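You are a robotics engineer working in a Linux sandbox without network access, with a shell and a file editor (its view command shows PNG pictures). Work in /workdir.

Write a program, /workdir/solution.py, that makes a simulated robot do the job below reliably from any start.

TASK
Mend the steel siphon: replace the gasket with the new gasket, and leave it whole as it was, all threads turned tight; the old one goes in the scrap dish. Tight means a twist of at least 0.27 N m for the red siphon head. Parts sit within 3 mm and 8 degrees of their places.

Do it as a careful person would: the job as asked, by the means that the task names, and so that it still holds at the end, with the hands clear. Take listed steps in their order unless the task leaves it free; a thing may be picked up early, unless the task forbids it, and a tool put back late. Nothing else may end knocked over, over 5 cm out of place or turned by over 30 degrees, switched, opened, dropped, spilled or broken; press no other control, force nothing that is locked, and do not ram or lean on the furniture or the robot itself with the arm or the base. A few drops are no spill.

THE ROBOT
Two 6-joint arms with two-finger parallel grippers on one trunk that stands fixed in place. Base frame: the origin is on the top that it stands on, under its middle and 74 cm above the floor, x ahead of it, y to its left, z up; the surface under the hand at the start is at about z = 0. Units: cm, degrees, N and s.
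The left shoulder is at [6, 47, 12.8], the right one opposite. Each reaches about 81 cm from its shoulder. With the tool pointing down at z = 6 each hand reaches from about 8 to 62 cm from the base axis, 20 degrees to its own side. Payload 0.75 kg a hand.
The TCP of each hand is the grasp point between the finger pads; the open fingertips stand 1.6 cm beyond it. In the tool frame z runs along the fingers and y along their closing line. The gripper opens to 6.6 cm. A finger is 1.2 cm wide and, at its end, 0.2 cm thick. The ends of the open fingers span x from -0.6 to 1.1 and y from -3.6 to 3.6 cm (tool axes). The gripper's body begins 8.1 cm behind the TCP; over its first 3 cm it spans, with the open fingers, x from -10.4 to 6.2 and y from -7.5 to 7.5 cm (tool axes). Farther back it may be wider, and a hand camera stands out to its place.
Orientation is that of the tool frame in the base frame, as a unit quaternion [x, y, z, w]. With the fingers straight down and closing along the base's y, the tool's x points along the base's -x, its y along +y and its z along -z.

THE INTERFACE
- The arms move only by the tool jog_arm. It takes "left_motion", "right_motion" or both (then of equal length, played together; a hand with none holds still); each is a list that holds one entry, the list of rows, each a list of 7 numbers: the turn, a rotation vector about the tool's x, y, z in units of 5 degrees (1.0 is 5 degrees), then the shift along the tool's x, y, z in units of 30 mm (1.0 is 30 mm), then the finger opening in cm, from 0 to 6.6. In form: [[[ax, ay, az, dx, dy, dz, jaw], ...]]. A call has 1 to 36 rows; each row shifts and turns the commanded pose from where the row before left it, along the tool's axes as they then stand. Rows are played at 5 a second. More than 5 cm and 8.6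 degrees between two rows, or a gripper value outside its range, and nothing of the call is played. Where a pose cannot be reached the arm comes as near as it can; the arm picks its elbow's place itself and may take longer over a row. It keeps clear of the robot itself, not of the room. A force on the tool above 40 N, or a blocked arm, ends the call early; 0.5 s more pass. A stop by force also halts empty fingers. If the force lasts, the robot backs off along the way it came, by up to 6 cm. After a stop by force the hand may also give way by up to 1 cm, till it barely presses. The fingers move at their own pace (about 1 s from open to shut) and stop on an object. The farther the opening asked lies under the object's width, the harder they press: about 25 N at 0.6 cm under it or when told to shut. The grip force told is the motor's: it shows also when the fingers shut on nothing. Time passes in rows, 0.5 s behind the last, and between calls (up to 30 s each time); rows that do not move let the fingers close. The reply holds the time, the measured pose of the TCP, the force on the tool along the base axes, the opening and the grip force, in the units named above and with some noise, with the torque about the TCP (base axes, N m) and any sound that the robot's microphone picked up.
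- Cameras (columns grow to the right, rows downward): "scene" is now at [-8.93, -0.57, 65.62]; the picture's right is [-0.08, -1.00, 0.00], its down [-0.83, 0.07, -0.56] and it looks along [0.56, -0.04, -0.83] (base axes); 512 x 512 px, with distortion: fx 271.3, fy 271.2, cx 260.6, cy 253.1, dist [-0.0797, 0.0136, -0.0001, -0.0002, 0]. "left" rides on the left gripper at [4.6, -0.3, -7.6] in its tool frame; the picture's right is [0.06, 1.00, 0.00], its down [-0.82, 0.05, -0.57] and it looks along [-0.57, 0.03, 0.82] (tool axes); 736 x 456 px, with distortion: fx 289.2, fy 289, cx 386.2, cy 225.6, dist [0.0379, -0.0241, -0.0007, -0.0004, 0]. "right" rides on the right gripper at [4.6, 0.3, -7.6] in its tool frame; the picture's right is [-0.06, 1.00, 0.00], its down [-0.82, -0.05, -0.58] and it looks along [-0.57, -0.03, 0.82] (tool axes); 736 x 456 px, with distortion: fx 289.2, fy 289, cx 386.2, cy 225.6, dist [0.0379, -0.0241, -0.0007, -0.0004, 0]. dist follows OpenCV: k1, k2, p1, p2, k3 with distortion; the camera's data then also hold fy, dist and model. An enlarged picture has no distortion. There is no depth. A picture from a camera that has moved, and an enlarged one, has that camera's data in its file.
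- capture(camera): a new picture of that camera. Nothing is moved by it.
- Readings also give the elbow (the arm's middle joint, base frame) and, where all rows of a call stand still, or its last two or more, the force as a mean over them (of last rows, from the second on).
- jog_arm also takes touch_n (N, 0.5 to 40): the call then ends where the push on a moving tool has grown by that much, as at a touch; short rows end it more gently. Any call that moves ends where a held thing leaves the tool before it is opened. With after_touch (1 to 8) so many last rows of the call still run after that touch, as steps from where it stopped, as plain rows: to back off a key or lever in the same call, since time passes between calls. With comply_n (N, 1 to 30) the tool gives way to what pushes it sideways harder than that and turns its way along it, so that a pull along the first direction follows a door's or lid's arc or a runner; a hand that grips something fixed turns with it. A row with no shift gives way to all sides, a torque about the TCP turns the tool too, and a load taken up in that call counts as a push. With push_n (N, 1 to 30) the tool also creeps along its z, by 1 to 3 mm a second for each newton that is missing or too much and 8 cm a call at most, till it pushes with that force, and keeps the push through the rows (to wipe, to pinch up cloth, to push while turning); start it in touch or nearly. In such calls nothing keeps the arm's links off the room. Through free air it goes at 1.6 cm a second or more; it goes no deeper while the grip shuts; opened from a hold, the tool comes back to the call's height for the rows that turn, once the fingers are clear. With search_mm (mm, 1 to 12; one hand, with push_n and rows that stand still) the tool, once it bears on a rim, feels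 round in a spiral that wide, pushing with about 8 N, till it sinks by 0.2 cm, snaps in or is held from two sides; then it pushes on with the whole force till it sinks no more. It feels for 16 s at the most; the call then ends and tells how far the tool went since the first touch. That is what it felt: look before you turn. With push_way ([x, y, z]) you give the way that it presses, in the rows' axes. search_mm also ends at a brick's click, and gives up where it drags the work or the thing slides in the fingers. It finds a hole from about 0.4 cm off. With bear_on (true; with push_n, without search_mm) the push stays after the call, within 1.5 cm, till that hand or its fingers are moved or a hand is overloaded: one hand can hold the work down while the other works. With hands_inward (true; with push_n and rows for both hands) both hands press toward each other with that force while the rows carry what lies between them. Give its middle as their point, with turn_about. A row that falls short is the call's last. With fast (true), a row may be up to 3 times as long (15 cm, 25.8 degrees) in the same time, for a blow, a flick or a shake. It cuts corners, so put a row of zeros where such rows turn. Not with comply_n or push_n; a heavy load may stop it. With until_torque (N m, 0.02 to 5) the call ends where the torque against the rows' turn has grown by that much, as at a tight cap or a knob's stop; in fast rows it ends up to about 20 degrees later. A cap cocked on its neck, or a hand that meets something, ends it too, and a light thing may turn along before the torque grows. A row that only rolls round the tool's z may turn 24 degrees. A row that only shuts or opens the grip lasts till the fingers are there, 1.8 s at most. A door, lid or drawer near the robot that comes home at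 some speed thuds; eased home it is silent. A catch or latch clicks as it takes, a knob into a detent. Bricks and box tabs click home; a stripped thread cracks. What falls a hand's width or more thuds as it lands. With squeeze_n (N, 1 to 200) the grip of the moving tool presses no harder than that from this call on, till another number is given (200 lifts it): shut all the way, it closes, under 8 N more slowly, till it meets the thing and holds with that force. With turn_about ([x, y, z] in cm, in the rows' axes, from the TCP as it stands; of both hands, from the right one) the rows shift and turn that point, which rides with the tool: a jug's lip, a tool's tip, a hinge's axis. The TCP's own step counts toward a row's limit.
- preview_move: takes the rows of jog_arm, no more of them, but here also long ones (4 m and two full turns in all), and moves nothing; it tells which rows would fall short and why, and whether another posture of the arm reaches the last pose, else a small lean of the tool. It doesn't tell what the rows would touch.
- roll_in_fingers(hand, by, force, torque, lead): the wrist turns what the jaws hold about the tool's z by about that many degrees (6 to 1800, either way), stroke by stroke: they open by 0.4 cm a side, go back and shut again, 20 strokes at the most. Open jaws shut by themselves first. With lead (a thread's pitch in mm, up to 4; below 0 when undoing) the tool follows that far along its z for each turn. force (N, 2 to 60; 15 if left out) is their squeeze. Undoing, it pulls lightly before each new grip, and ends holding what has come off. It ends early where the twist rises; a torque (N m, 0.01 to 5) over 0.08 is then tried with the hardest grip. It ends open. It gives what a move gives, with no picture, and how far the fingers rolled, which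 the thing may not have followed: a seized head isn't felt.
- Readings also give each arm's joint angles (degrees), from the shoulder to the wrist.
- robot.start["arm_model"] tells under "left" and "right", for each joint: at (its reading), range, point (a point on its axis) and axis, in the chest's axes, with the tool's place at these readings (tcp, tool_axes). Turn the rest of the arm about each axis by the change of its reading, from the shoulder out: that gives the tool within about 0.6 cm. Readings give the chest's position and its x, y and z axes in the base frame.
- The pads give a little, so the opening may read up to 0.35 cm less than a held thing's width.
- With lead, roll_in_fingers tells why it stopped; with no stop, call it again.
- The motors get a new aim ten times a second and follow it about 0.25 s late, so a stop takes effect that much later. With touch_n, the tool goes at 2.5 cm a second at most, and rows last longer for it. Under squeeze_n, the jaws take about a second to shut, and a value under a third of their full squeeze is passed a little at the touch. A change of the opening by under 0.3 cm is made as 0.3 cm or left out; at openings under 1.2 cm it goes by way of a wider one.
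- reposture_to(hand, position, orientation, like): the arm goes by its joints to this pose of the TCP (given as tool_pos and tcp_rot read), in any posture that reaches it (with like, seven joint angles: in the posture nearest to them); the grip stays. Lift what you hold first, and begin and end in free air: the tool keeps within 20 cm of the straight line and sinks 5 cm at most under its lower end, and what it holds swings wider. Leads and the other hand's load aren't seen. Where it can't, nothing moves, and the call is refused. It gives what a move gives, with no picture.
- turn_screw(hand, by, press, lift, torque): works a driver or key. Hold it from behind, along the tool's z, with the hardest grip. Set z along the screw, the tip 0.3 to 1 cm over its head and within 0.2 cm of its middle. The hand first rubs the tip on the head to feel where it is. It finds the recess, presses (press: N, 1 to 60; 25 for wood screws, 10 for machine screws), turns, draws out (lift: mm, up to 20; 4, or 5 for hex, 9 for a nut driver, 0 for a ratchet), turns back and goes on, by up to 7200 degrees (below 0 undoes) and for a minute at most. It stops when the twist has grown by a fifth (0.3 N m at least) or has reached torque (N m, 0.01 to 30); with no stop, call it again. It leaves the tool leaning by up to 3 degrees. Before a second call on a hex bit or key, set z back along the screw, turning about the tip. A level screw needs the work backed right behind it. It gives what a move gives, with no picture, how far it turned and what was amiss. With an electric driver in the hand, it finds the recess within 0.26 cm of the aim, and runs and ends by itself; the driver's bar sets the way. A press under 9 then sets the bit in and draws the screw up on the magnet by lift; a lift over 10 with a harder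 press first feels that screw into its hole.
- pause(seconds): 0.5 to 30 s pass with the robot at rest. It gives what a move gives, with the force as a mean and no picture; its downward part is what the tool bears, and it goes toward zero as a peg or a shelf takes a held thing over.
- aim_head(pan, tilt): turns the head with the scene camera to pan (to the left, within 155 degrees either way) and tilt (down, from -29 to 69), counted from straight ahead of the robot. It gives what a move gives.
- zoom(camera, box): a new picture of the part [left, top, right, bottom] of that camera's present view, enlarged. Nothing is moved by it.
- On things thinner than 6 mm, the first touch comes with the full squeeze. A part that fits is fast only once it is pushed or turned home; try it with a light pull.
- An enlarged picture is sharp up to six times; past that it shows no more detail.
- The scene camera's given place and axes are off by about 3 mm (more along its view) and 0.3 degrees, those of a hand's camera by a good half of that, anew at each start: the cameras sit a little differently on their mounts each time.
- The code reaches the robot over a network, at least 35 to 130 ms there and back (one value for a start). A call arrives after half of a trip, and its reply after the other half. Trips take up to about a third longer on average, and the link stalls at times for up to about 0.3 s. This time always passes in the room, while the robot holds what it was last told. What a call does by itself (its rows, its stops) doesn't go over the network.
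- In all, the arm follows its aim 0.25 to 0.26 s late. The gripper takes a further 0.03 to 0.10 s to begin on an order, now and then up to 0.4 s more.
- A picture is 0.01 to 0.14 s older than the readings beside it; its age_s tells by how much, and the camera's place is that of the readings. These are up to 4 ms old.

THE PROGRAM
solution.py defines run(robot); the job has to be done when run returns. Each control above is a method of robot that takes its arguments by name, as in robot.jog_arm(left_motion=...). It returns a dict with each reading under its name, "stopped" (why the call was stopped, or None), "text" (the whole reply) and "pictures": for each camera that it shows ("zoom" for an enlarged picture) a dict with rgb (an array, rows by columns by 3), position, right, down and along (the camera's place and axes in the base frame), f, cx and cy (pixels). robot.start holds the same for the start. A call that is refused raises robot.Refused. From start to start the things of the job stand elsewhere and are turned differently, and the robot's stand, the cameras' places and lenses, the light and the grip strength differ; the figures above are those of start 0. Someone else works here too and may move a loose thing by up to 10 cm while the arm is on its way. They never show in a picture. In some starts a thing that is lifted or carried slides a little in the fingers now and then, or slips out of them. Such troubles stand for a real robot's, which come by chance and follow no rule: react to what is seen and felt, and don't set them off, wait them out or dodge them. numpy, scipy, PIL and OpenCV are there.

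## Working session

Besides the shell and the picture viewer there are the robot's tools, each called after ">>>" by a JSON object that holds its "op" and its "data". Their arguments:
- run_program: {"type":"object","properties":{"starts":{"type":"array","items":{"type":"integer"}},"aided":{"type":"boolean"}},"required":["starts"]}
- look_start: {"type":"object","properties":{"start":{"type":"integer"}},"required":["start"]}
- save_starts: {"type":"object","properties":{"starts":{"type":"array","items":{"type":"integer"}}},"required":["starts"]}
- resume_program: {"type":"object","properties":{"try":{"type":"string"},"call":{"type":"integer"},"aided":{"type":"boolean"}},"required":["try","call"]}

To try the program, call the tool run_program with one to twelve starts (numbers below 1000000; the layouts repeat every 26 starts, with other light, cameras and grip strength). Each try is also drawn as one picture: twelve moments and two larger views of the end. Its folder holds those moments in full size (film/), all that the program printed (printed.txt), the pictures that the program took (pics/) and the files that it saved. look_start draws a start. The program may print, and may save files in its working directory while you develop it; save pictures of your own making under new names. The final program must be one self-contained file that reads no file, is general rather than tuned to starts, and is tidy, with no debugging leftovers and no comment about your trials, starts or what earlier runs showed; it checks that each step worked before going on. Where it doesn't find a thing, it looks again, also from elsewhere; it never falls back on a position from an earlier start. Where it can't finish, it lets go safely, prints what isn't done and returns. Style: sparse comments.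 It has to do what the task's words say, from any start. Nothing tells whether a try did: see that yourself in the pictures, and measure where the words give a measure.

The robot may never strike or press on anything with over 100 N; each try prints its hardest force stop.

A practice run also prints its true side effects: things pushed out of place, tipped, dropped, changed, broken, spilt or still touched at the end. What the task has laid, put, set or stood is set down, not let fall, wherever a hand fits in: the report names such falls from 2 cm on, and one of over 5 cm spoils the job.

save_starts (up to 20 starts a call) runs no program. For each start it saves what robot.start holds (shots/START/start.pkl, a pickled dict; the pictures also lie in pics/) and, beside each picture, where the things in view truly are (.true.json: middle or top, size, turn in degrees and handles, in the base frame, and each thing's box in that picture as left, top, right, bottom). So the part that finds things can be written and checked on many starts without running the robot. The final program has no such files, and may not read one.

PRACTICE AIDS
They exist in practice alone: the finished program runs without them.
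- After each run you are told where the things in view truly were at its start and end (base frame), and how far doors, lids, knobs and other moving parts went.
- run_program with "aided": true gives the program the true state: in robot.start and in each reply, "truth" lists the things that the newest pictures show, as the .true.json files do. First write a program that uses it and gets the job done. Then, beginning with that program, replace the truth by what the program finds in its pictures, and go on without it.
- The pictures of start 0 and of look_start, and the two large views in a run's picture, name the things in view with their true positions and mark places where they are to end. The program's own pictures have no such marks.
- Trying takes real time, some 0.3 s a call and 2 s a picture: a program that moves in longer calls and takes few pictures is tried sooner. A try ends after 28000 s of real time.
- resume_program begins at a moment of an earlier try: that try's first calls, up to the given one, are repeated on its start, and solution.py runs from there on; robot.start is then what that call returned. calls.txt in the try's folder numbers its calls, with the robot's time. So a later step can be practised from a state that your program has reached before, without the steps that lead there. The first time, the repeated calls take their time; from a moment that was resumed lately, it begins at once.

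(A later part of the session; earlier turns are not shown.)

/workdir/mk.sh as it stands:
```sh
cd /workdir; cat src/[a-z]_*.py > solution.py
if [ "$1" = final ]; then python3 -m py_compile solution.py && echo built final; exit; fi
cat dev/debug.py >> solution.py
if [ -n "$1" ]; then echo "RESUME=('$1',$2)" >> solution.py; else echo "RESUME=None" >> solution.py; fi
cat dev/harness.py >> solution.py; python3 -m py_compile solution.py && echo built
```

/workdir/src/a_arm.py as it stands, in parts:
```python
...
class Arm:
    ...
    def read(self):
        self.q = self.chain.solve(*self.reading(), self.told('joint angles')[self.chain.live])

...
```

```bash
cd /workdir; cat src/d_world.py
```

```text
LOOSE = (1.0, 1.0, 0, 0, 0, 15)  # how far a thing's place and turn may be off, in cm and degrees
STEADY = (0.3, 0.3, 0, 0, 0, 2)
SCENE = (0.2,) * 6
TRAVEL_HEIGHT = 31.0
LEVEL_WRIST = (-80, -35)  # forearm roll and wrist bend for a level hand with its camera on top


class World:
    """Knows where the things are, measures them in pictures and finds free ways between them."""

    def __init__(self, robot):
        self.link = Link(robot)
        self.left, self.right = self.arms = self.link.arms
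        self.bottle = Thing('bottle', BOTTLE, ('blue', 0, 5, 50))
        self.head = Thing('head', HEAD, ('red', 4, 12, 50), range(0, 360, 30), width=5.1)
        self.tube = Thing('dip tube', TUBE, width=3.5)
        self.old = Thing('old gasket', [gasket_shape('grey')], ('grey', 1.2, 4, 20), width=3.2)
        self.new = Thing('new gasket', [gasket_shape('red')], ('red', 1.2, 4, 20), width=3.2)
        self.stand = Thing('tube stand', STAND, ('wood', 2, 30, 120))
        self.dish = Thing('scrap dish', DISH, ('blue', 1.5, 70, 220), range(0, 180, 30))
        self.things = [self.bottle, self.head, self.tube, self.old, self.new, self.stand, self.dish]
        self.fixtures = [(MAST, np.zeros(3), EYE)] + [(ARM_BASE, arm.chain.points[0] * FLAT, EYE) for arm in self.arms]
        self.clutter = self.bare = np.zeros((0, 3))
        self.scene = View(robot.start['pictures']['scene'])

    def known(self):
        return [thing for thing in self.things if thing.p is not None]

    def overview(self, point=None, radius=14):
        """A picture of the scene camera, enlarged around a point if one is given."""
        if point is not None:
            return self.link.picture('scene', self.scene.box(point, radius))
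        self.scene = self.link.picture('scene')
        return self.scene

    def match(self, views, things, sought, spreads, reach):
        """Fits the poses in `spreads` to pictures; gives their changes and the worst agreement among the sought."""
        owners = [thing for thing in things for _ in thing.shapes]
        robot = {arm: arm.bodies(arm.q + arm.offsets, arm.gap) for arm in self.arms}
        covers = [[body for arm in self.arms if arm is not view.arm for body in robot[arm]] for view in views]

        def model(x):
            changes = dict(zip(spreads, x.reshape(-1, 6)))
            bodies = [body for thing in things for body in thing.bodies(changes)]
            return [(view.arm.placed(view, changes.get(view.arm, 0)) if view.arm else view.shifted(changes.get(view, np.zeros(6))),
                     bodies + cover) for view, cover in zip(views, covers)]

        spread = np.concatenate(list(spreads.values()), dtype=float)
        groups = {thing: [k for k, owner in enumerate(owners) if owner is thing] for thing in things}
        x = rough_fit(model, spread, [groups[thing] for thing in things if thing in spreads], reach) if reach else None
        x, agreeing, wanted = fit(model, spread, x=x)
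        return dict(zip(spreads, x.reshape(-1, 6))), min(agreeing[groups[thing]].sum() / max(wanted[groups[thing]].sum(), 14) for thing in sought)

    def gauge(self, views, sought, reach=1.0, least=0.55):
        """Measures the sought things (thing: spread), and with them the arms' offsets."""
        spreads = {thing: STEADY for thing in self.known() if thing.on is None}
        spreads.update({thing.on: thing.on.doubt() for thing in sought if thing.on in self.arms})
        for view in views:
            spreads[view.arm or view] = view.arm.doubt() if view.arm else SCENE
        changes, agreement = self.match(views, self.known(), sought, {**spreads, **sought}, reach)
        if agreement < least:
            raise Miss(f'the {" and the ".join(thing.name for thing in sought)} did not show as expected')
        for owner, change in changes.items():
            if owner not in views:
                owner.adopt(change)

    def spot(self, thing, view):
        """Looks for a thing all over one picture."""
        before, best = (thing.on, thing.p, thing.R), (0.7, None, None)
        others = [other for other in self.known() if other is not thing]
        places = [thing.p] if thing.on else [p * FLAT for p in (view.arm.placed(view) if view.arm else view).blobs(*thing.patch)]
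        for p in places:
            if thing.on is None and not self.plausible(p, [other for other in others if other.on is None]):
                continue
            for yaw in thing.yaws:
                thing.put(thing.on, p, yaw)
                spread = (0, 0, 0, 0, 0, 15) if thing.on else LOOSE
                changes, agreement = self.match([view], [thing] + others, [thing], {thing: spread}, 0 if thing.on else 2.5)
                if agreement > best[0]:
                    thing.adopt(changes[thing])
                    best = agreement, thing.p, thing.R
        thing.on, thing.p, thing.R = before if best[1] is None else (thing.on, *best[1:])
        return best[1] is not None

    def plausible(self, p, others):
        near = min(norm((p - arm.chain.shoulder) * FLAT) for arm in self.arms) < 72
        return near and p[0] > -12 and all(norm(p - other.p) > 3.2 for other in others if other is not self.dish)

    def viewpoints(self):
        yield self.overview()
        idle = [arm for arm in self.arms if not arm.held]
        for arm in idle:
            self.rest(arm)
        yield self.overview()
        if self.bottle.p is not None:
            yield self.overview(self.bottle.p, 25)
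        for arm in idle:
            inward = -np.sign(arm.chain.shoulder[1])
            for distance, azimuth in ((42, 45), (42, 75), (26, 75), (26, 30)):
                p = arm.chain.shoulder * FLAT + distance * toward(inward * azimuth) + UP * TRAVEL_HEIGHT
                with suppress(Miss):
                    self.travel(arm, self.plan(arm, [(p, tool_axes(inward * azimuth))]))
                    yield arm.look()
            self.rest(arm)

    def find(self, thing):
        """Looks for a thing with the scene camera, and then from above with the hands' cameras."""
        for view in self.viewpoints():
            if self.spot(thing, view):
                if view.arm:
                    self.rest(view.arm)
                return
        raise Miss(f'the {thing.name} was not found')

    def look_round(self):
        """Notes what has been moved on the table; gives the things that were seen."""
        view, seen = self.overview(), []
        for thing in self.known():
            if thing.on is None:
                agreement = self.match([view], self.known(), [thing], {thing: STEADY, view: SCENE}, 0)[1]
                if agreement > 0.7 or self.spot(thing, view):
                    seen.append(thing)
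        return seen

    def label_heading(self):
        """Which way the bottle's label faces."""
        view = self.overview(self.bottle.p + UP * 8)
        changes, _ = self.match([view], self.known(), [self.bottle], {view: (0.4,) * 6}, 1.5)
        view = view.shifted(changes[view])
        angles = heading(view.p - self.bottle.p) + np.arange(-80, 81)
        points = [[self.bottle.p + 5.22 * toward(angle) + UP * z for z in np.arange(5, 10, 0.25)] for angle in angles]
        u, v = np.clip(view.project(points).round().astype(int), 0, view.size - 1).T
        blue = angles[view.mask('blue')[v, u].mean(0) > 0.3]
        if len(blue) < 30:
            raise Miss("the bottle's label did not show")
        return (blue.min() + blue.max()) / 2

    def map_table(self, view):
        """Notes where the table is seen to be bare, and where something stands that is not among the known things."""
        light, block = view.smooth.mean(2), lambda size: np.ones((size, size), np.uint8)
        dark = (view.smooth / view.table).max(2) < 0.5
        robot = cv2.dilate(cv2.morphologyEx(dark.astype(np.uint8), cv2.MORPH_OPEN, block(7)), block(17)) > 0
        busy = cv2.dilate((cv2.erode(light, block(5)) < 0.72 * cv2.dilate(light, block(5))).astype(np.uint8), block(5)) > 0
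        cells = np.mgrid[-12:66:1.5, -60:60:1.5, 0:1].reshape(3, -1).T
        uv = view.project(cells)
        bodies = [body for thing in self.known() for body in thing.bodies()]
        near = np.vstack([np.zeros(2)] + [size * toward(angle)[:2] for size in (5, 9) for angle in range(0, 360, 45)])
        u, v = np.clip(uv.round().astype(int), 0, view.size - 1).T
        unseen = robot[v, u] | ~view.shows(uv) | np.any([stuff_at(view, bodies, uv + d)[0] != '' for d in near], axis=0)
        self.clutter, self.bare = cells[busy[v, u] & ~unseen], cells[~busy[v, u] & ~unseen]

    def obstacles(self, arm, ignored=()):
        """Points on everything that an arm has to keep clear of."""
        other = self.right if arm is self.left else self.left
        bodies = self.fixtures + other.bodies(other.q + other.offsets, other.gap)
        bodies += [body for thing in self.known() if thing not in ignored and thing.on is not arm for body in thing.bodies()]
        return np.vstack([surface(bodies)] + [self.clutter + UP * z for z in (2, 8, 14, 20, 26)])

    @staticmethod
    def clearance(arm, q, gap, points):
        bodies = arm.bodies(q, gap)[:-1]
        over_table = min((shape.corners @ axes.T + p)[:, 2].min() for shape, p, axes in bodies[2:])
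        points = points[np.linalg.norm(points - bodies[0][1], axis=1) < 45]
        return min(over_table + 0.5, *(shape.distance((points - p) @ axes) for shape, p, axes in bodies))

    def plan(self, arm, poses, ignored=(), gap=OPEN, watched=None):
        """The true joint angles for the best of some poses: roomy, upright, and leaving a point in the scene camera's view."""
        points, ranked, best = self.obstacles(arm, ignored), [], (-np.inf, None)
        for p, R in poses:
            q = arm.chain.posture(p, R)
            if q is None or q[4] < 15 or abs(q[5]) > 135:
                continue
            cost = abs(q[5]) / 120 + abs(q[3]) / 60 + 5 * np.sqrt(max(1 + R[2, 2], 0))
            if watched is not None:
                uv = self.scene.project([watched + 2 * toward(angle) + UP * z for angle in range(0, 360, 60) for z in (-2, 0, 2)])
                cost += 4 * np.mean(stuff_at(self.scene, arm.bodies(arm.backed(q, 2), gap), uv)[0] != '')
            ranked.append((min(self.clearance(arm, q, gap, points), 3.5) - cost, cost, q))
        for score, cost, q in sorted(ranked, key=lambda entry: -entry[0]):
            if score <= best[0]:
                break
            above = arm.backed(q, 6)
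            way = [q, arm.backed(q, 3)] + [arm.raised(above, z) for z in np.linspace(0, TRAVEL_HEIGHT, 8)]
            room = min(self.clearance(arm, step, gap, points) for step in way)
            if room > 0.6 and min(room, 3.5) - cost > best[0]:
                best = min(room, 3.5) - cost, q
        if best[1] is None:
            raise Miss(f'the {arm.side} hand has no free way to its goal')
        return best[1]

    def free_places(self, arm, takers, room):
        """Bare places on the table, those with most room and in easy reach of the takers first."""
        cells = self.bare
        free = KDTree(self.obstacles(arm)[:, :2][self.obstacles(arm)[:, 2] < 19]).query(cells[:, :2])[0]
        score = np.minimum(free, room)
        for taker in takers:
            distance = np.linalg.norm((cells - taker.chain.shoulder) * FLAT, axis=1)
            easy = 42 if len(takers) == 1 else 52
            score -= (0.4 if taker is arm else 0.2) * np.maximum(distance - easy, 0) + 0.4 * np.maximum(28 - distance, 0)
        score -= 0.02 * np.linalg.norm(cells - self.bottle.p, axis=1) + 100 * (free < 0.55 * room)
        for _ in range(12):
            if score.max() < -50:
                break
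            place = cells[np.argmax(score)]
            yield place
            score[np.linalg.norm(cells - place, axis=1) < 3.5] = -100

    def travel(self, arm, q):
        """Goes up, over everything and down to the true joint angles q."""
        start, end = arm.raised(arm.aim + arm.offsets, TRAVEL_HEIGHT), arm.raised(q, TRAVEL_HEIGHT)
        arm.line(*arm.chain.pose(start))
        if start[4] * end[4] < 0:
            arm.swing(self.folded(arm, start[4] < 0) - arm.offsets)
            arm.reposture(self.folded(arm, end[4] < 0) - arm.offsets)
        arm.swing(end - arm.offsets)
        arm.line(*arm.chain.pose(q))

    @staticmethod
    def folded(arm, level=False):
        """The arm's place of rest ahead of its shoulder, with the hand pointing down or level."""
        p = arm.chain.shoulder * FLAT + UP * 34
        if level:
            return arm.chain.posture(p + 38 * toward(15), tool_axes(40, 15, 180), LEVEL_WRIST)
        return arm.chain.posture(p + 24 * toward(0), tool_axes(0))

    def rest(self, arm):
        q = self.folded(arm)
        if np.abs(q - arm.aim - arm.offsets).max() > 10:
            self.travel(arm, q)
```

```bash
cd /workdir; cat src/e_job.py
```

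```text
PINCH = np.array([0.33, 0, 1.3])  # the place on the pads that takes a gasket's flange
CONE, SKIRT = 5.0, 2.8  # heights of the grips on the head, for turning and for carrying
THREAD = 1120  # degrees from tight to well free
TIGHT = 0.44  # N m beyond the drag of the free thread
ON_THREAD = (0, 0, 0.1, 0, 0, 10)
IN_NECK = (0.03, 0.03, 0.1, 0, 0, 0)
GASKET_IN_HAND = (0.25, 0.05, 0.25, 3, 5, 0)
TUBE_IN_HAND = (0.2, 0.05, 0.2, 0, 4, 2)
HEAD_IN_HAND = (0.2, 0.05, 0.3, 1, 3, 4)


class Job(World):
    def __init__(self, robot):
        super().__init__(robot)
        self.undone, self.mark, self.drag = 0.0, None, []

    def steps(self):
        return [('finding the parts', self.survey), ('taking the head off', self.take_head_off),
                ('lifting the dip tube out', self.lift_tube), ('taking the old gasket out', self.take_old_gasket),
                ('fitting the new gasket', self.fit_new_gasket), ('putting the dip tube back', self.return_tube),
                ('putting the head on', self.put_head_on), ('tightening the head', self.tighten),
                ('putting the old gasket in the dish', self.scrap_old_gasket)]

    def survey(self):
        for arm in self.arms:
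            arm.reposture(arm.q)
            arm.calibrate_camera()
        for arm in self.arms:
            self.rest(arm)
        self.link.call('aim_head', pan=8, tilt=60)
        self.head.put(self.bottle, UP * HEAD_TIGHT)
        view = self.overview()
        for thing in (self.bottle, self.head, self.dish, self.stand, self.new):
            if not self.spot(thing, view) and thing is not self.stand:
                self.find(thing)
        self.map_table(view)
        self.mark = self.head.yaw - self.label_heading()

    # Taking and setting down

    def grasp_pose(self, thing, R):
        if thing is self.head:
            return thing.at + UP * SKIRT, R
        return thing.at + UP * (1.2 + 0.4 * norm(R[:2, 2])) - R @ PINCH, R

    def plan_grasp(self, arm, thing, ignored=()):
        if thing is self.head:
            turns = [tool_axes(thing.yaw + side) for side in (0, 180)]
        else:
            tilts = (0, 15, -15, 30, -30, 45) if thing.on is None else (0,)
            turns = [tool_axes(azimuth, 90 - tilt) for tilt in tilts for azimuth in range(0, 360, 15)]
        return self.plan(arm, [self.grasp_pose(thing, R) for R in turns], (thing, *ignored))

    def grasp(self, arm, thing, ignored=()):
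        """Comes down on a thing, measuring it twice on the way, and shuts the fingers on it."""
        q = self.plan_grasp(arm, thing, ignored)
        R, planned = arm.chain.pose(q)[1], thing.at
        arm.grip(OPEN)
        self.travel(arm, arm.backed(q, 10 if thing is self.head else 6))
        for distance, reach in ((8, 3), (0, 1)) if thing is self.head else ((2.5, 3), (0, 1)):
            arm.settle(0.1)
            self.gauge([arm.look()], {thing: IN_NECK if thing.on else LOOSE}, reach)
            if norm(thing.at - planned) > 2.5:
                raise Miss(f'the {thing.name} has been moved')
            if thing is self.head:
                R = tool_axes(thing.yaw + 180 * round((heading(-R[:, 0]) - thing.yaw) / 180))
            p, _ = self.grasp_pose(thing, R)
            arm.line(p - distance * R[:, 2], R, speed=5)
        arm.settle()
        self.shut(arm, thing, 200 if thing is self.head else 18)
        arm.hold(thing)
        if thing is not self.head:
            thing.squash = np.diag([1.04, (arm.gap + 0.1) / 3.7, 1])

    @staticmethod
    def shut(arm, thing, squeeze=200):
        arm.grip(0, squeeze)
        if not -0.6 < arm.gap - thing.width < 0.3:
            gap = arm.gap
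            arm.release()
            arm.back(3)
            raise Miss(f'the fingers shut to {gap:.1f} cm, not on the {thing.name}')

    def pick(self, arm, thing):
        if arm.held is not thing:
            if thing not in self.look_round():
                self.find(thing)
            self.grasp(arm, thing)
            arm.back(6)

    def plan_carry(self, arm, place, yaws=range(0, 360, 15), **options):
        return self.plan(arm, [arm.carrying(place, yaw) for yaw in yaws], **options)

    @staticmethod
    def yaw_at(arm, q):
        """How the held thing is turned at the true joint angles q."""
        return heading(arm.chain.pose(q)[1] @ arm.held.R[:, 0])

    def set_down(self, arm, place, q):
        thing, yaw = arm.held, self.yaw_at(arm, q)
        self.travel(arm, arm.backed(q, 6))
        arm.settle(0.1)
        self.gauge([arm.look(), self.overview(place)], {thing: HEAD_IN_HAND if thing is self.head else GASKET_IN_HAND}, least=0.4)
        arm.line(*arm.carrying(place + UP * 1.2, yaw), speed=5)
        if not arm.lower(3):
            raise Miss(f'the {thing.name} did not meet the table')
        thing.put(None, thing.at * FLAT + UP * place[2], thing.yaw)
        arm.release()
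        arm.back(8)

    def park(self, arm, takers):
        """Sets the held thing down where the takers can get it again."""
        thing = arm.held
        self.look_round()
        for place in self.free_places(arm, takers, 13 if thing is self.head else 9):
            with suppress(Miss):
                q = self.plan_carry(arm, place)
                standing = copy(thing)
                standing.put(None, place)
                for taker in set(takers) - {arm}:
                    self.plan_grasp(taker, standing)
                break
        else:
            raise Miss(f'there is no free place for the {thing.name}')
        self.set_down(arm, place, q)

    # The thread

    def seize_head(self, way, height):
        """Grips the head across its lever so that most is left to turn that way (1 undoes); gives how much that is."""
        arm, head = self.left, self.head
        head.p = UP * min(HEAD_TIGHT + PITCH * self.undone / 360, HEAD_LOOSE)
        azimuth = arm.azimuth(head.at)
        facing = azimuth + way * (wrap(way * (head.yaw - azimuth) + 35, 180) - 35)
        views = []
        for extra in (0,) if arm.doubt()[0] < 0.2 * MISREADING[0] else (150 * way, 0):
            p = head.at + UP * 11.5
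            self.travel(arm, self.plan(arm, [(p, arm.leaned(p, tool_axes(facing + extra)))]))
            arm.settle(0.1)
            views.append(arm.look())
            self.gauge(views[-1:], {head: ON_THREAD}, 4 if extra else 1.5)
        if len(views) > 1:
            arm.gauged_at = None
            self.gauge(views, {head: ON_THREAD}, 0)
        self.undone += wrap(head.yaw - self.label_heading() - self.mark - self.undone)
        facing += wrap(head.yaw - facing, 180)
        for above in (8.5, height):
            p = head.at + UP * above
            arm.line(p, arm.leaned(p, tool_axes(facing)), speed=6)
        arm.settle()
        self.shut(arm, head)
        return 100 - way * (facing - azimuth)

    def turn_head(self, degrees):
        self.left.roll(degrees)
        self.head.R = turn(UP * degrees) @ self.head.R
        self.undone += degrees

    def leave_head(self):
        self.left.press(0)
        self.left.release()
        self.left.back(6.5)

    def take_head_off(self):
        """The bottle stands loose, so the hand presses it on the table whenever it turns the head."""
        arm, head = self.left, self.head
        self.look_round()
        if head.on is self.bottle:
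            for _ in range(12):
                if self.undone > THREAD - 60:
                    break
                stroke = min(self.seize_head(1, CONE), THREAD - 45 - self.undone)
                arm.press(20 if self.undone < 40 else 14)
                self.turn_head(stroke)
                self.leave_head()
            stroke = min(self.seize_head(1, SKIRT), max(THREAD - self.undone, 45))
            arm.press(12)
            self.turn_head(stroke)
            arm.press(0)
            arm.step(UP * 1.2, speed=2, rest=2)
            if arm.lag() < -0.4:
                arm.step(-UP * 1.2, speed=2)
                self.leave_head()
                raise Miss('the head is still on its thread')
            arm.step(UP * 1.3, speed=2)
            head.p = head.p + UP * 2.5
            arm.hold(head)
            self.tube.put(self.bottle, UP * FLANGE)
            self.old.put(self.bottle, UP * SEAT)
            arm.back(7, speed=4)
        if arm.held:
            self.park(arm, [arm])
        if head not in self.look_round():
            self.find(head)
        self.rest(arm)

    def put_head_on(self):
        arm, head = self.left, self.head
        self.pick(arm, head)
        self.watch()
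        hover = self.bottle.p + UP * (FLANGE + 5.2)
        start = self.mark + self.label_heading() + THREAD
        ways = {'ignored': (self.bottle, self.tube, self.new), 'gap': arm.gap, 'watched': hover - 2 * UP}
        try:
            q = self.plan_carry(arm, hover, start + np.arange(0, 100, 10), **ways)
        except Miss:
            q = self.plan_carry(arm, hover, **ways)
        yaw = self.yaw_at(arm, q)
        self.travel(arm, arm.raised(q, FLANGE + 9))
        for height in (FLANGE + 5.2, FLANGE + 2.0, FLANGE + 1.3):
            arm.settle()
            views = [arm.look(), self.closeup(self.right, hover - 2 * UP, 7), self.overview(hover - 2 * UP, 9)]
            self.gauge(views, {head: HEAD_IN_HAND, self.tube: IN_NECK}, 1.2, 0.45)
            arm.line(*arm.carrying(self.bottle.p + UP * height, yaw), speed=3)
        arm.settle()
        arm.line(*arm.carrying(self.bottle.p + UP * HEAD_LOOSE, yaw), speed=2, rest=2)
        if arm.lag() > 0.5:
            arm.back(7, speed=4)
            raise Miss('the head did not go over the dip tube')
        self.undone = THREAD + wrap(yaw - start - 140) + 140
        arm.held = None
        head.put(self.bottle, UP * HEAD_LOOSE, yaw)
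        arm.press(10)
        self.turn_head(-100 - (arm.aim + arm.offsets)[5])
        self.leave_head()
        self.rest(self.right)

    def tighten(self):
        arm = self.left
        for _ in range(12):
            stroke = self.seize_head(-1, CONE)
            arm.press(20 if self.undone < stroke + 60 else 14)
            twist = 0.0
            while stroke > 0 and twist < TIGHT:
                degrees = 4 if twist > 0.12 else 15
                self.turn_head(-degrees)
                stroke -= degrees
                self.drag.append(arm.told('moment')[2])
                twist = self.drag[-1] - np.median(self.drag)
            self.leave_head()
            if twist >= TIGHT:
                break
        else:
            raise Miss('the head did not come tight')
        if abs(self.undone) > 60:
            raise Miss('the head came tight at the wrong place')
        self.rest(arm)

    # The dip tube, with its valve and spring

    def closeup(self, arm, point, radius):
        return arm.look(arm.camera.carried(*arm.frame()).box(point, radius))

    def level_pose(self, short, height):
        """The right hand level, pointing at the bottle's axis from that far off."""
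        R = tool_axes(self.right.azimuth(self.bottle.p) + 25, 15, 180)
        return self.bottle.p + UP * height - short * R[:, 2], R

    def go_level(self, p, R):
        q = self.right.chain.posture(p, R, LEVEL_WRIST)
        if q is None:
            raise Miss('the right hand cannot reach the bottle')
        self.travel(self.right, q)

    def watch(self):
        self.go_level(*self.level_pose(15, 23.5))

    def lift_tube(self):
        arm, tube = self.right, self.tube
        if arm.held is not tube:
            self.look_round()
            arm.grip(OPEN)
            self.go_level(*self.level_pose(9, FLANGE + 1))
            for short, reach in ((4, 4), (0.5, 1)):
                arm.settle(0.1)
                self.gauge([arm.look()], {tube: IN_NECK}, reach)
                arm.line(*self.level_pose(short, FLANGE + 0.75), speed=4)
            arm.settle()
            self.shut(arm, tube)
            arm.hold(tube)
            for rise in (1.5, 14.7):
                arm.step(UP * rise, speed=4)
        self.gauge([arm.look(), self.overview(self.bottle.p + UP * 25)], {tube: TUBE_IN_HAND, self.old: IN_NECK}, least=0.4)
        arm.step(UP * 1.5)
        arm.swing(arm.aim - 40 * np.eye(6)[0], speed=15)

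    def return_tube(self):
        arm, tube = self.right, self.tube
        self.rest(self.left)
        self.look_round()
        R = self.level_pose(0, 0)[1]
        yaw = heading(R @ tube.R[:, 0])
        top = self.bottle.p + UP * (FLANGE + 15)
        q = arm.chain.posture(*arm.carrying(top + UP * 2.5, yaw), LEVEL_WRIST)
        if q is None:
            raise Miss('the right hand cannot reach the bottle')
        arm.swing(q - arm.offsets, speed=15)
        for attempt in range(5):
            arm.settle()
            views = [arm.look(), self.overview(self.bottle.p + UP * 26, 12)]
            self.gauge(views, {tube: TUBE_IN_HAND, self.new: IN_NECK}, 1.0 if attempt == 0 else 0, 0.45)
            p, R = tube.frame()
            if attempt and norm((p - 15 * R[:, 2] - self.new.at) * FLAT) < 0.1:
                break
            arm.line(*arm.carrying(self.bottle.p + UP * (FLANGE + 15.5), yaw), speed=3)
        for depth in (0.3, 1.0, 2.5):
            arm.line(*arm.carrying(self.bottle.p + UP * (FLANGE + 15 - depth), yaw), speed=2, rest=1)
            if arm.lag() > 0.4:
                arm.step(UP * (depth + 2), speed=3)
                raise Miss('the dip tube missed the hole')
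        arm.line(*arm.carrying(self.bottle.p + UP * (FLANGE + 1), yaw), speed=4)
        arm.lower(1.6)
        tube.put(self.bottle, UP * FLANGE)
        arm.release()
        arm.back(6)
        self.gauge([arm.look()], {tube: (0.05, 0.05, 0.4, 0, 0, 0)})
        self.watch()

    # The gaskets

    def take_old_gasket(self):
        arm, old = self.left, self.old
        if old.on is self.bottle:
            self.look_round()
            self.grasp(arm, old, [self.bottle])
            start = arm.at[2]
            for _ in range(14):
                arm.step(UP * (0.35 + arm.lag()), speed=2)
                for degrees in (15, -30, 15):
                    arm.roll(degrees)
                if arm.at[2] > start + 0.9:
                    break
            else:
                old.put(self.bottle, UP * SEAT)
                arm.release()
                raise Miss('the old gasket did not come out')
            arm.back(5)
        if arm.held:
            self.park(arm, self.arms)

    def fit_new_gasket(self):
        arm, new = self.left, self.new
        if new.on is not self.bottle:
            self.pick(arm, new)
            rim = self.bottle.p + UP * RIM
            q = self.plan_carry(arm, rim + UP, gap=arm.gap, watched=rim)
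            yaw = self.yaw_at(arm, q)
            aside = -2.5 * unit((arm.chain.pose(q)[1] @ arm.camera.p + 0.01 * arm.chain.pose(q)[1][:, 0]) * FLAT)
            self.travel(arm, arm.chain.solve(*arm.carrying(rim + 2.5 * UP + aside, yaw), q))
            for reach, height in ((2.5, 0.7), (0, 0.3)):
                arm.settle()
                self.gauge([arm.look(), self.overview(rim - 7 * UP, 13)], {new: GASKET_IN_HAND, self.bottle: STEADY}, reach, 0.45)
                arm.line(*arm.carrying(self.bottle.p + UP * (RIM + height), yaw), speed=3)
            arm.settle()
            arm.line(*arm.carrying(self.bottle.p + UP * (SEAT - 0.1), yaw), speed=1.5)
            for degrees in (8, -16, 8):
                arm.roll(degrees)
            new.put(self.bottle, UP * (SEAT + 0.2))
            arm.release()
            arm.back(4)
        self.seat(new)

    def seat(self, gasket):
        """Presses a gasket home with the fingertips."""
        arm = self.left
        R = arm.chain.pose(self.plan_grasp(arm, gasket, [self.bottle]))[1]
        top = lambda height: self.bottle.p + UP * (FLANGE + height) - R @ [0.3, 0, 1.67]
        self.travel(arm, arm.chain.posture(top(3), R))
        arm.settle(0.1)
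        self.gauge([arm.look()], {gasket: (0.1, 0.1, 0.3, 3, 3, 0)})
        arm.grip(2.2)
        arm.line(top(0.9), R, speed=4)
        arm.settle()
        arm.line(top(0), R, speed=2)
        for newtons in (10, 18, 26):
            arm.press(newtons)
        arm.press(0)
        arm.back(3)
        arm.grip(OPEN)
        gasket.put(self.bottle, UP * SEAT)
        self.gauge([arm.look(), self.overview(self.bottle.p + UP * 11, 13)], {gasket: (0.03, 0.03, 0.3, 2, 2, 0)})
        if gasket.p[2] > SEAT + 0.3:
            raise Miss('the new gasket is not home')

    def scrap_old_gasket(self):
        arm, old = self.right, self.old
        self.pick(arm, old)
        if self.dish not in self.look_round():
            self.find(self.dish)
        place = self.dish.p + UP * 0.4
        self.set_down(arm, place, self.plan_carry(arm, place, gap=5))
        self.rest(arm)


def run(robot):
    job = Job(robot)
    for name, step in job.steps():
        print('STEP', name)
        step()
```

```bash
cd /workdir; cat dev/debug.py dev/harness.py dev/t.py last.sh /tmp/t1.py
```

```text
import time as _time
np.set_printoptions(precision=2, suppress=True, linewidth=250)
_N = lambda w: len(w.link.robot.log)
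_gauge, _plan, _shut, _turn = World.gauge, World.plan, Job.shut, Job.turn_head
_match = World.match
_last = {}


def _m(self, *a):
    r = _match(self, *a)
    _last['r'] = r
    return r


def _g(self, views, sought, *a, **k):
    ok = 'FAIL'
    try:
        _gauge(self, views, sought, *a, **k)
        ok = ''
    finally:
        ch, ag = _last['r']
        nm = lambda o: getattr(o, 'name', getattr(o, 'side', 'scene')).split()[0]
        print(_N(self), 'gauge', ok, round(float(ag), 2), *[f'{nm(o)}{c}' for o, c in ch.items() if o in sought or o in self.arms or o is self.bottle])
        ims = []
        for v in views:
            placed = v.arm.placed(v) if v.arm else v.shifted(ch[v])
            bodies = [b for t in self.known() for b in t.bodies()] + [b for arm in self.arms if arm is not v.arm for b in arm.bodies(arm.q + arm.offsets, arm.gap)]
            im = np.ascontiguousarray(v.rgb).copy()
            for u in Outline(placed, bodies).uv:
                cv2.circle(im, (int(round(u[0] * 16)), int(round(u[1] * 16))), 14, (0, 255, 0), -1, shift=4)
            ims.append(cv2.resize(im, None, fx=456 / im.shape[0], fy=456 / im.shape[0]))
        cv2.imwrite(f'g{_N(self):04d}{ok}.jpg', np.hstack(ims)[..., ::-1])


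def _p(self, arm, poses, *a, **k):
    t = _time.process_time()
    try:
        q = _plan(self, arm, poses, *a, **k)
    except Miss:
        print(_N(self), 'noplan', arm.side, poses[0][0])
        raise
    if len(poses) > 1:
        print(_N(self), 'plan', arm.side, arm.chain.pose(q)[0], q.round(), 'tilt', round(np.degrees(np.arccos(-arm.chain.pose(q)[1][2, 2] * .999999))), f'{_time.process_time() - t:.1f}s')
    return q


def _s(arm, thing, *a):
    e = arm.at - arm.goal[0]
    _shut(arm, thing, *a)
    print(len(arm.link.robot.log), 'shut', thing.name, arm.gap, 'err', e, arm.at - arm.goal[0])


def _t(self, d):
    _turn(self, d)
    a = self.left
    if abs(d) > 16:
        print(_N(self), 'turn', round(d), 'undone', round(self.undone), 'M', a.told('moment'), 'err', a.at - a.goal[0])
    else:
        print(a.told('moment')[2], end=' ')


World.match, World.gauge, World.plan, Job.shut, Job.turn_head = _m, _g, _p, staticmethod(_s), _t


import pickle as _pickle
_run = run


class _Dev:
    def __init__(self, robot):
        self.robot, self.Refused, self.log, self.old = robot, robot.Refused, [], []
        self.start = robot.start
        if RESUME:
            self.start, old = _pickle.load(open(f'/workdir/runs/{RESUME[0]}/log.pkl', 'rb'))
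            self.old = old[:RESUME[1]]

    def __getattr__(self, name):
        def call(**kw):
            n = len(self.log)
            if n < len(self.old):
                assert self.old[n][0] == name, (n, self.old[n][0], name)
                r = self.old[n][2]
                if n == len(self.old) - 1:
                    print('---- live from here')
            else:
                try:
                    r = getattr(self.robot, name)(**kw)
                except self.Refused as e:
                    r = e.args[0]
            self.log.append((name, kw, r))
            if isinstance(r, str):
                raise self.Refused(r)
            return r
        return call


def run(robot):
    d = _Dev(robot)
    try:
        _run(d)
    finally:
        _pickle.dump((d.start, d.log), open('log.pkl', 'wb'))
import json,pickle,glob,sys,time
for _f in sorted(glob.glob('/workdir/src/[a-z]_*.py')): exec(compile(open(_f).read(),_f,'exec'))
from PIL import Image
np.set_printoptions(precision=2,suppress=True,linewidth=200)
def load(f):
    f=f.rsplit('.',1)[0] if f.endswith(('.png','.json')) else f
    d=json.load(open(f+'.json')); d['rgb']=np.array(Image.open(f+'.png').convert('RGB')); return View(d)
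def truth(s):
    return {t['name']:{'centre':t.get('top'),**t} for t in json.load(open(f'/workdir/shots/{s}/pics/000_scene.true.json'))['things']}
def draw(v,bodies,s=2,reach=None,box=None):
    o=Outline(v,bodies)
    im=cv2.resize(v.rgb,None,fx=s,fy=s,interpolation=cv2.INTER_CUBIC)
    for u in (o.uv+0.5)*s-0.5: cv2.circle(im,(int(round(u[0])),int(round(u[1]))),1,(0,255,0),-1)
    if reach:
        for u in (o.seek(reach).uv+0.5)*s-0.5: cv2.circle(im,(int(round(u[0])),int(round(u[1]))),1,(255,0,255),-1)
    if box is not None: im=im[max(0,int(box[1]*s)):int(box[3]*s),max(0,int(box[0]*s)):int(box[2]*s)]
    return im
def grid(ims,out='/workdir/pics/m.png',cols=2):
    W=max(i.shape[1] for i in ims);H=max(i.shape[0] for i in ims)
    M=np.zeros((H*((len(ims)+cols-1)//cols),W*cols,3),np.uint8)
    for j,i in enumerate(ims): M[H*(j//cols):H*(j//cols)+i.shape[0],W*(j%cols):W*(j%cols)+i.shape[1]]=i
    Image.fromarray(M).save(out)
def logged(run):
    return pickle.load(open(glob.glob(f'/workdir/runs/{run:03d}_*/log.pkl')[0],'rb'))
def pic(log,i):
    return View(list(log[i][2]['pictures'].values())[0])
class Replay:
    """a robot whose state can be set to a moment of a log"""
    Refused=KeyError
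    def __init__(s,run): s.start,s.log=logged(run); s.i=0
    def capture(s,**k):
        d={}
        for n,kw,r in s.log[:s.i+1]:
            if not isinstance(r,str): d.update(r)
        return d
    zoom=capture
def dots(im,v,P,s=1,col=(0,255,255)):
    P=P[(P-v.p)@v.R[2]>1]
    for u in (v.project(P)+0.5)*s-0.5:
        if abs(u).max()<5000: cv2.circle(im,(int(round(u[0])),int(round(u[1]))),1,col,-1)
    return im
d=$(ls -d /workdir/runs/* | tail -1); echo $d; cut -c1-${1:-200} $d/printed.txt | sed 's/red siphon //g;s/steel siphon //g'
exec(open('/workdir/dev/t.py').read())
class Rb: pass
ims=[]
for s in map(int,sys.argv[1:]):
    T=truth(s); r=Rb(); r.start=pickle.load(open(f'/workdir/shots/{s}/start.pkl','rb')); w=Job(r); v=w.scene; L,R=w.arms
    w.head.put(w.bottle,UP*HEAD_TIGHT)
    for th in (w.bottle,w.head,w.dish,w.stand,w.new):
        if not w.spot(th,v): th.put(None,np.array(T['new gasket']['centre'])*FLAT)
    w.map_table(v)
    for a in w.arms: a.q=a.aim=w.folded(a)
    out=[s]; t0=time.time()
    tilt=lambda a,q: round(np.degrees(np.arccos(-a.chain.pose(q)[1][2,2]*.99999)))
    def show(a,q,ign=()): return f'{a.chain.pose(q)[0].round()[:2]} t{tilt(a,q)} j{q[3:].round()} c{w.clearance(a,q,6.6,w.obstacles(a,ign)):.1f}'
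    def park(th,takers):
        for k,place in enumerate(w.free_places(L,takers,13 if th is w.head else 9)):
            with suppress(Miss):
                q=w.plan_carry(L,place); st=copy(th); st.put(None,place)
                o=f'{k}:'+show(L,q)
                for t in set(takers)-{L}: o+=' R '+show(t,w.plan_grasp(t,st))
                th.put(None,place,w.yaw_at(L,q)); return o
        return 'NONE'
    w.head.on,w.head.p,w.head.R=L,np.array([0,0,2.8]),tool_axes(0).T@turn(UP*180); L.held=w.head; w.tube.put(w.bottle,UP*FLANGE)
    out.append('H'+park(w.head,[L]))
    qa=R.chain.posture(*w.level_pose(0.5,38),LEVEL_WRIST); R.q=qa-40*np.eye(6)[0]; w.tube.p=None
    w.old.on,w.old.p,w.old.R=L,np.array([.33,0,2.5]),tool_axes(0).T; L.held=w.old
    out.append('O'+park(w.old,w.arms)); L.held=None
    try: out.append('N'+show(L,w.plan_grasp(L,w.new),[w.new]))
    except Miss: out.append('N NONE')
    print(*out,round(time.time()-t0))
    im=dots(cv2.resize(v.rgb,(400,400)),v,w.clutter,400/512)
    ims.append(dots(im,v,surface(w.head.bodies()+(w.old.bodies() if w.old.on is None else [])),400/512,(255,0,255)))
grid(ims[:12],f'/workdir/pics/m{sys.argv[1]}.png',cols=4)
```

View /workdir/start0/pics/000_scene.png

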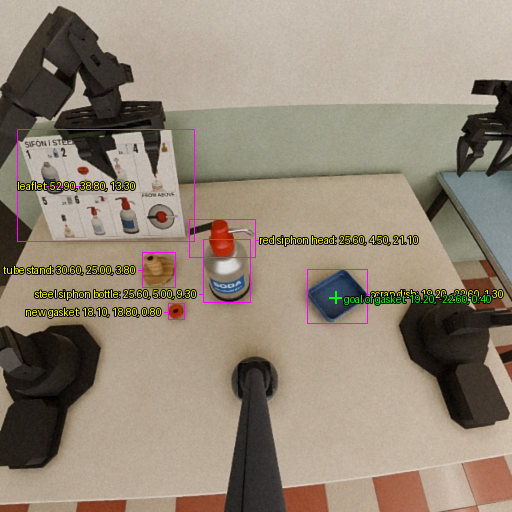

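```bash
cd /workdir; ls runs; ls runs/026_*; cat shots/0/pics/000_scene.true.json | head -c 2500
```

```text
002_start1
004_start0
005_start0
006_start0
007_start0
007_start7
008_start0
009_start0
010_start0
011_start0
012_start0
013_start0
013_start1
013_start8
014_start0
015_start0
016_start0
017_start0
018_start0
019_start0
020_start0
021_start0
022_start0
023_start0
024_start0
025_start0
026_start0
calls.txt
film
film.png
log.pkl
pics
printed.txt
solution.py
{"time_s": 0.0, "things": [{"name": "new gasket", "centre": [18.1, 18.8, 0.8], "size": [3.7, 3.7, 1.6], "yaw": 129.0, "tilt": 0, "foot_top_z": [0.0, 1.6], "box": [168, 303, 184, 319]}, {"name": "red siphon head", "centre": [25.6, 4.5, 21.1], "size": [13.0, 5.2, 7.6], "yaw": -90.0, "tilt": 0, "foot_top_z": [17.3, 24.9], "box": [189, 219, 255, 257]}, {"name": "scrap dish", "top": [19.2, -22.6, 0.4], "size": [12.4, 9.4], "yaw": -63.0}, {"name": "steel siphon bottle", "centre": [25.6, 5.0, 9.3], "size": [11.0, 11.0, 18.5], "yaw": -90.0, "tilt": 0, "foot_top_z": [0.0, 18.5], "box": [203, 239, 250, 302]}, {"name": "tube stand", "centre": [30.6, 25.0, 3.8], "size": [9.0, 9.0, 7.5], "yaw": -90.0, "tilt": 0, "foot_top_z": [0.0, 7.5], "box": [142, 252, 175, 287]}, {"name": "leaflet", "centre": [52.9, 38.8, 13.3], "size": [42.0, 19.3, 26.5], "yaw": -93.0, "tilt": 0, "foot_top_z": [0.0, 26.5], "box": [17, 129, 194, 241]}, {"name": "scrap dish", "centre": [19.2, -22.6, 1.3], "size": [13.0, 10.0, 2.5], "yaw": -63.0, "tilt": 0, "foot_top_z": [0.0, 2.5], "box": [307, 269, 367, 323]}]}
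```

```bash
cd /workdir; python3 - <<'E'
import re
p='src/d_world.py'; s=open(p).read()
s=s.replace("cells = self.bare\n","cells = self.bare[self.bare[:, 0] > 3]\n")
open(p,'w').write(s)
E
python3 /tmp/t1.py 0 6 8 12 14 18 19 21 2>&1 | cut -c1-260; ./mk.sh
```

```text
0 H0:[31. 58.] t0 j[ 0. 48.  6.] c3.8 O0:[15. -5.] t0 j[ -0.  72. -25.] c2.7 R [15. -5.] t0 j[  -0.   59. -132.] c3.0 N[18. 18.] t0 j[ -0.  49. -38.] c2.6 1
6 H0:[ 7. 18.] t0 j[-0. 49. -3.] c3.8 O1:[31. -9.] t10 j[-0. 76. -9.] c1.2 R [32. -9.] t0 j[  0.  62. 101.] c3.2 N NONE 6
8 H0:[10. 17.] t0 j[-0. 49. -8.] c3.8 O0:[15. -2.] t0 j[ -0.  67. -55.] c0.8 R [15. -2.] t15 j[  5.  42. -16.] c0.8 N[25. 36.] t0 j[ 0. 46.  0.] c4.3 1
12 H0:[ 5. 20.] t0 j[-0. 48.  3.] c4.4 O0:[12. -5.] t0 j[ -0.  71. -22.] c1.1 R [12. -5.] t0 j[  -0.   59. -113.] c1.4 N[19. 16.] t15 j[ 20.  41. 105.] c1.6 1
14 H0:[ 5. 17.] t0 j[ -0.  49. -57.] c4.0 O0:[30. -6.] t0 j[ 0. 87.  6.] c1.3 R [30. -6.] t0 j[  0.  64. 104.] c3.4 N[15. 25.] t0 j[ -0.  46. -96.] c3.3 1
18 H0:[10. 14.] t0 j[  -0.   51. -128.] c3.8 O0:[ 10. -11.] t0 j[-0. 85. -4.] c2.6 R [ 10. -10.] t0 j[-0. 53. -7.] c2.0 N[ 7. 27.] t0 j[ 0. 46. -3.] c5.7 1
19 H0:[ 6. 18.] t0 j[ 0. 48. 15.] c4.4 O0:[15.  4.] t0 j[ -0.  60. -12.] c2.0 R [15.  5.] t0 j[ 0. 72.  5.] c1.6 N[22. 18.] t0 j[ 0. 50. 46.] c2.8 1
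21 H0:[12. 18.] t0 j[ -0.  49. -12.] c4.6 O0:[15. -5.] t0 j[ -0.  72. -25.] c3.2 R [15. -5.] t0 j[  -0.   59. -132.] c3.0 N[21. 39.] t0 j[-0. 47. -1.] c4.3 1
built
```

>>> {"op": "run_program", "data": {"starts": [0]}}

```text
start 0: the program crashed; ended at 653 s after 491 calls; force stops 0; side effects: none; picture: runs/027_start0/film.png
truly, at the start (base frame, cm): new gasket middle [18.1, 18.8, 0.8], turned 129.0 degrees; red siphon head middle [25.6, 4.5, 21.1], turned -90.0 degrees; scrap dish top [19.2, -22.6, 0.4], turned -63.0 degrees; steel siphon bottle middle [25.6, 5.0, 9.3], turned -90.0 degrees; tube stand middle [30.6, 25.0, 3.8], turned -90.0 degrees; leaflet middle [52.9, 38.8, 13.3], turned -93.0 degrees; scrap dish middle [19.2, -22.6, 1.3], turned -63.0 degrees
truly, at the end (base frame, cm): new gasket middle [25.8, 5.1, 18.6], turned -175.0 degrees; white dip tube middle [25.9, 5.1, 12.8], turned -90.0 degrees; red siphon head middle [25.4, 4.9, 21.9], turned -165.0 degrees; gasket middle [15.3, -4.1, 0.8], turned -133.0 degrees; scrap dish top [19.2, -22.6, 0.4], turned -63.0 degrees; steel siphon bottle middle [25.9, 5.0, 9.3], turned -89.0 degrees; tube stand middle [30.6, 25.0, 3.8], turned -90.0 degrees; scrap dish middle [19.2, -22.6, 1.3], turned -63.0 degrees
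0.83 bottle[-0.02  0.05  0.    0.    0.    0.1 ] right[-0.1  -0.03  0.08  1.07 -0.12 -0.91] dip[0.02 0.01 0.14 0.   0.   0.  ]
STEP putting the head on
416 plan left [30.9  58.64  2.8 ] [-25.  -1. 133.   0.  48.   7.] tilt 0 0.0s
425 gauge  0.97 bottle[0. 0. 0. 0. 0. 0.] head[-0.21 -0.42  0.    0.    0.   -4.94] left[-0.02 -0.09 -0.17  0.58  0.82  0.06]
431 gauge  0.96 bottle[0. 0. 0. 0. 0. 0.] head[ 0.02 -0.01  0.    0.    0.    0.1 ] left[-0.    0.02  0.02  0.02  0.08  0.  ]
437 shut head 5.15 err [-0.06 -0.03  0.01] [-0.1   0.05  0.02]
442 plan left [26.06  5.08 27.42] [ 64.  26.  44.  -0. 110.  49.] tilt 0 0.1s
452 gauge  0.74 bottle[-0.05 -0.13  0.    0.    0.    0.68] left[-0.48  0.08  0.27 -0.1  -1.25  0.02] right[-0.04 -0.06  0.09 -0.26 -0.14  0.94] head[-0.1   0.02 -0.02 -0.3   1.51 -1.22] dip[-0.02  0.08 -0.08  0.    0.    0.  ]
460 gauge  0.78 bottle[ 0.04 -0.08  0.    0.    0.    0.3 ] left[ 0.03 -0.01  0.09 -0.09 -0.18  0.12] right[-0.05 -0.02  0.01 -0.07  0.03  0.02] head[-0.01 -0.   -0.    0.06 -0.12 -0.05] dip[ 0.    0.02 -0.03  0.    0.    0.  ]
468 gauge  0.87 bottle[0.04 0.01 0.   0.   0.   0.21] left[ 0.16 -0.1   0.06 -0.43 -0.17  0.55] right[-0.06  0.    0.02  0.05 -0.02 -0.04] head[ 0.01  0.01  0.   -0.13  0.14  1.59] dip[-0.02  0.   -0.05  0.    0.    0.  ]
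475 turn -150 undone 1000 M [-0.53 -0.07  0.15] err [ 0.19  0.05 -0.09]
STEP tightening the head
491 gauge FAIL 0.51 bottle[-0.11 -0.02  0.    0.    0.    0.11] left[-0.05 -0.06 -0.    0.16  0.5  -0.15] head[ 0.    0.   -0.01  0.    0.    3.56]
Traceback (most recent call last):
  File "solution.py", line 1531, in run
    _run(d)
    ~~~~^^^
  File "solution.py", line 1428, in run
    step()
    ~~~~^^
  File "solution.py", line 1260, in tighten
    stroke = self.seize_head(-1, CONE)
  File "solution.py", line 1170, in seize_head
    self.gauge(views[-1:], {head: ON_THREAD}, 4 if extra else 1.5)
    ~~~~~~~~~~^^^^^^^^^^^^^^^^^^^^^^^^^^^^^^^^^^^^^^^^^^^^^^^^^^^^
  File "solution.py", line 1448, in _g
    _gauge(self, views, sought, *a, **k)
    ~~~~~~^^^^^^^^^^^^^^^^^^^^^^^^^^^^^^
  File "solution.py", line 861, in gauge
    raise Miss(f'the {" and the ".join(thing.name for thing in sought)} did not show as expected')
<run_path>.Miss: the head did not show as expected
```

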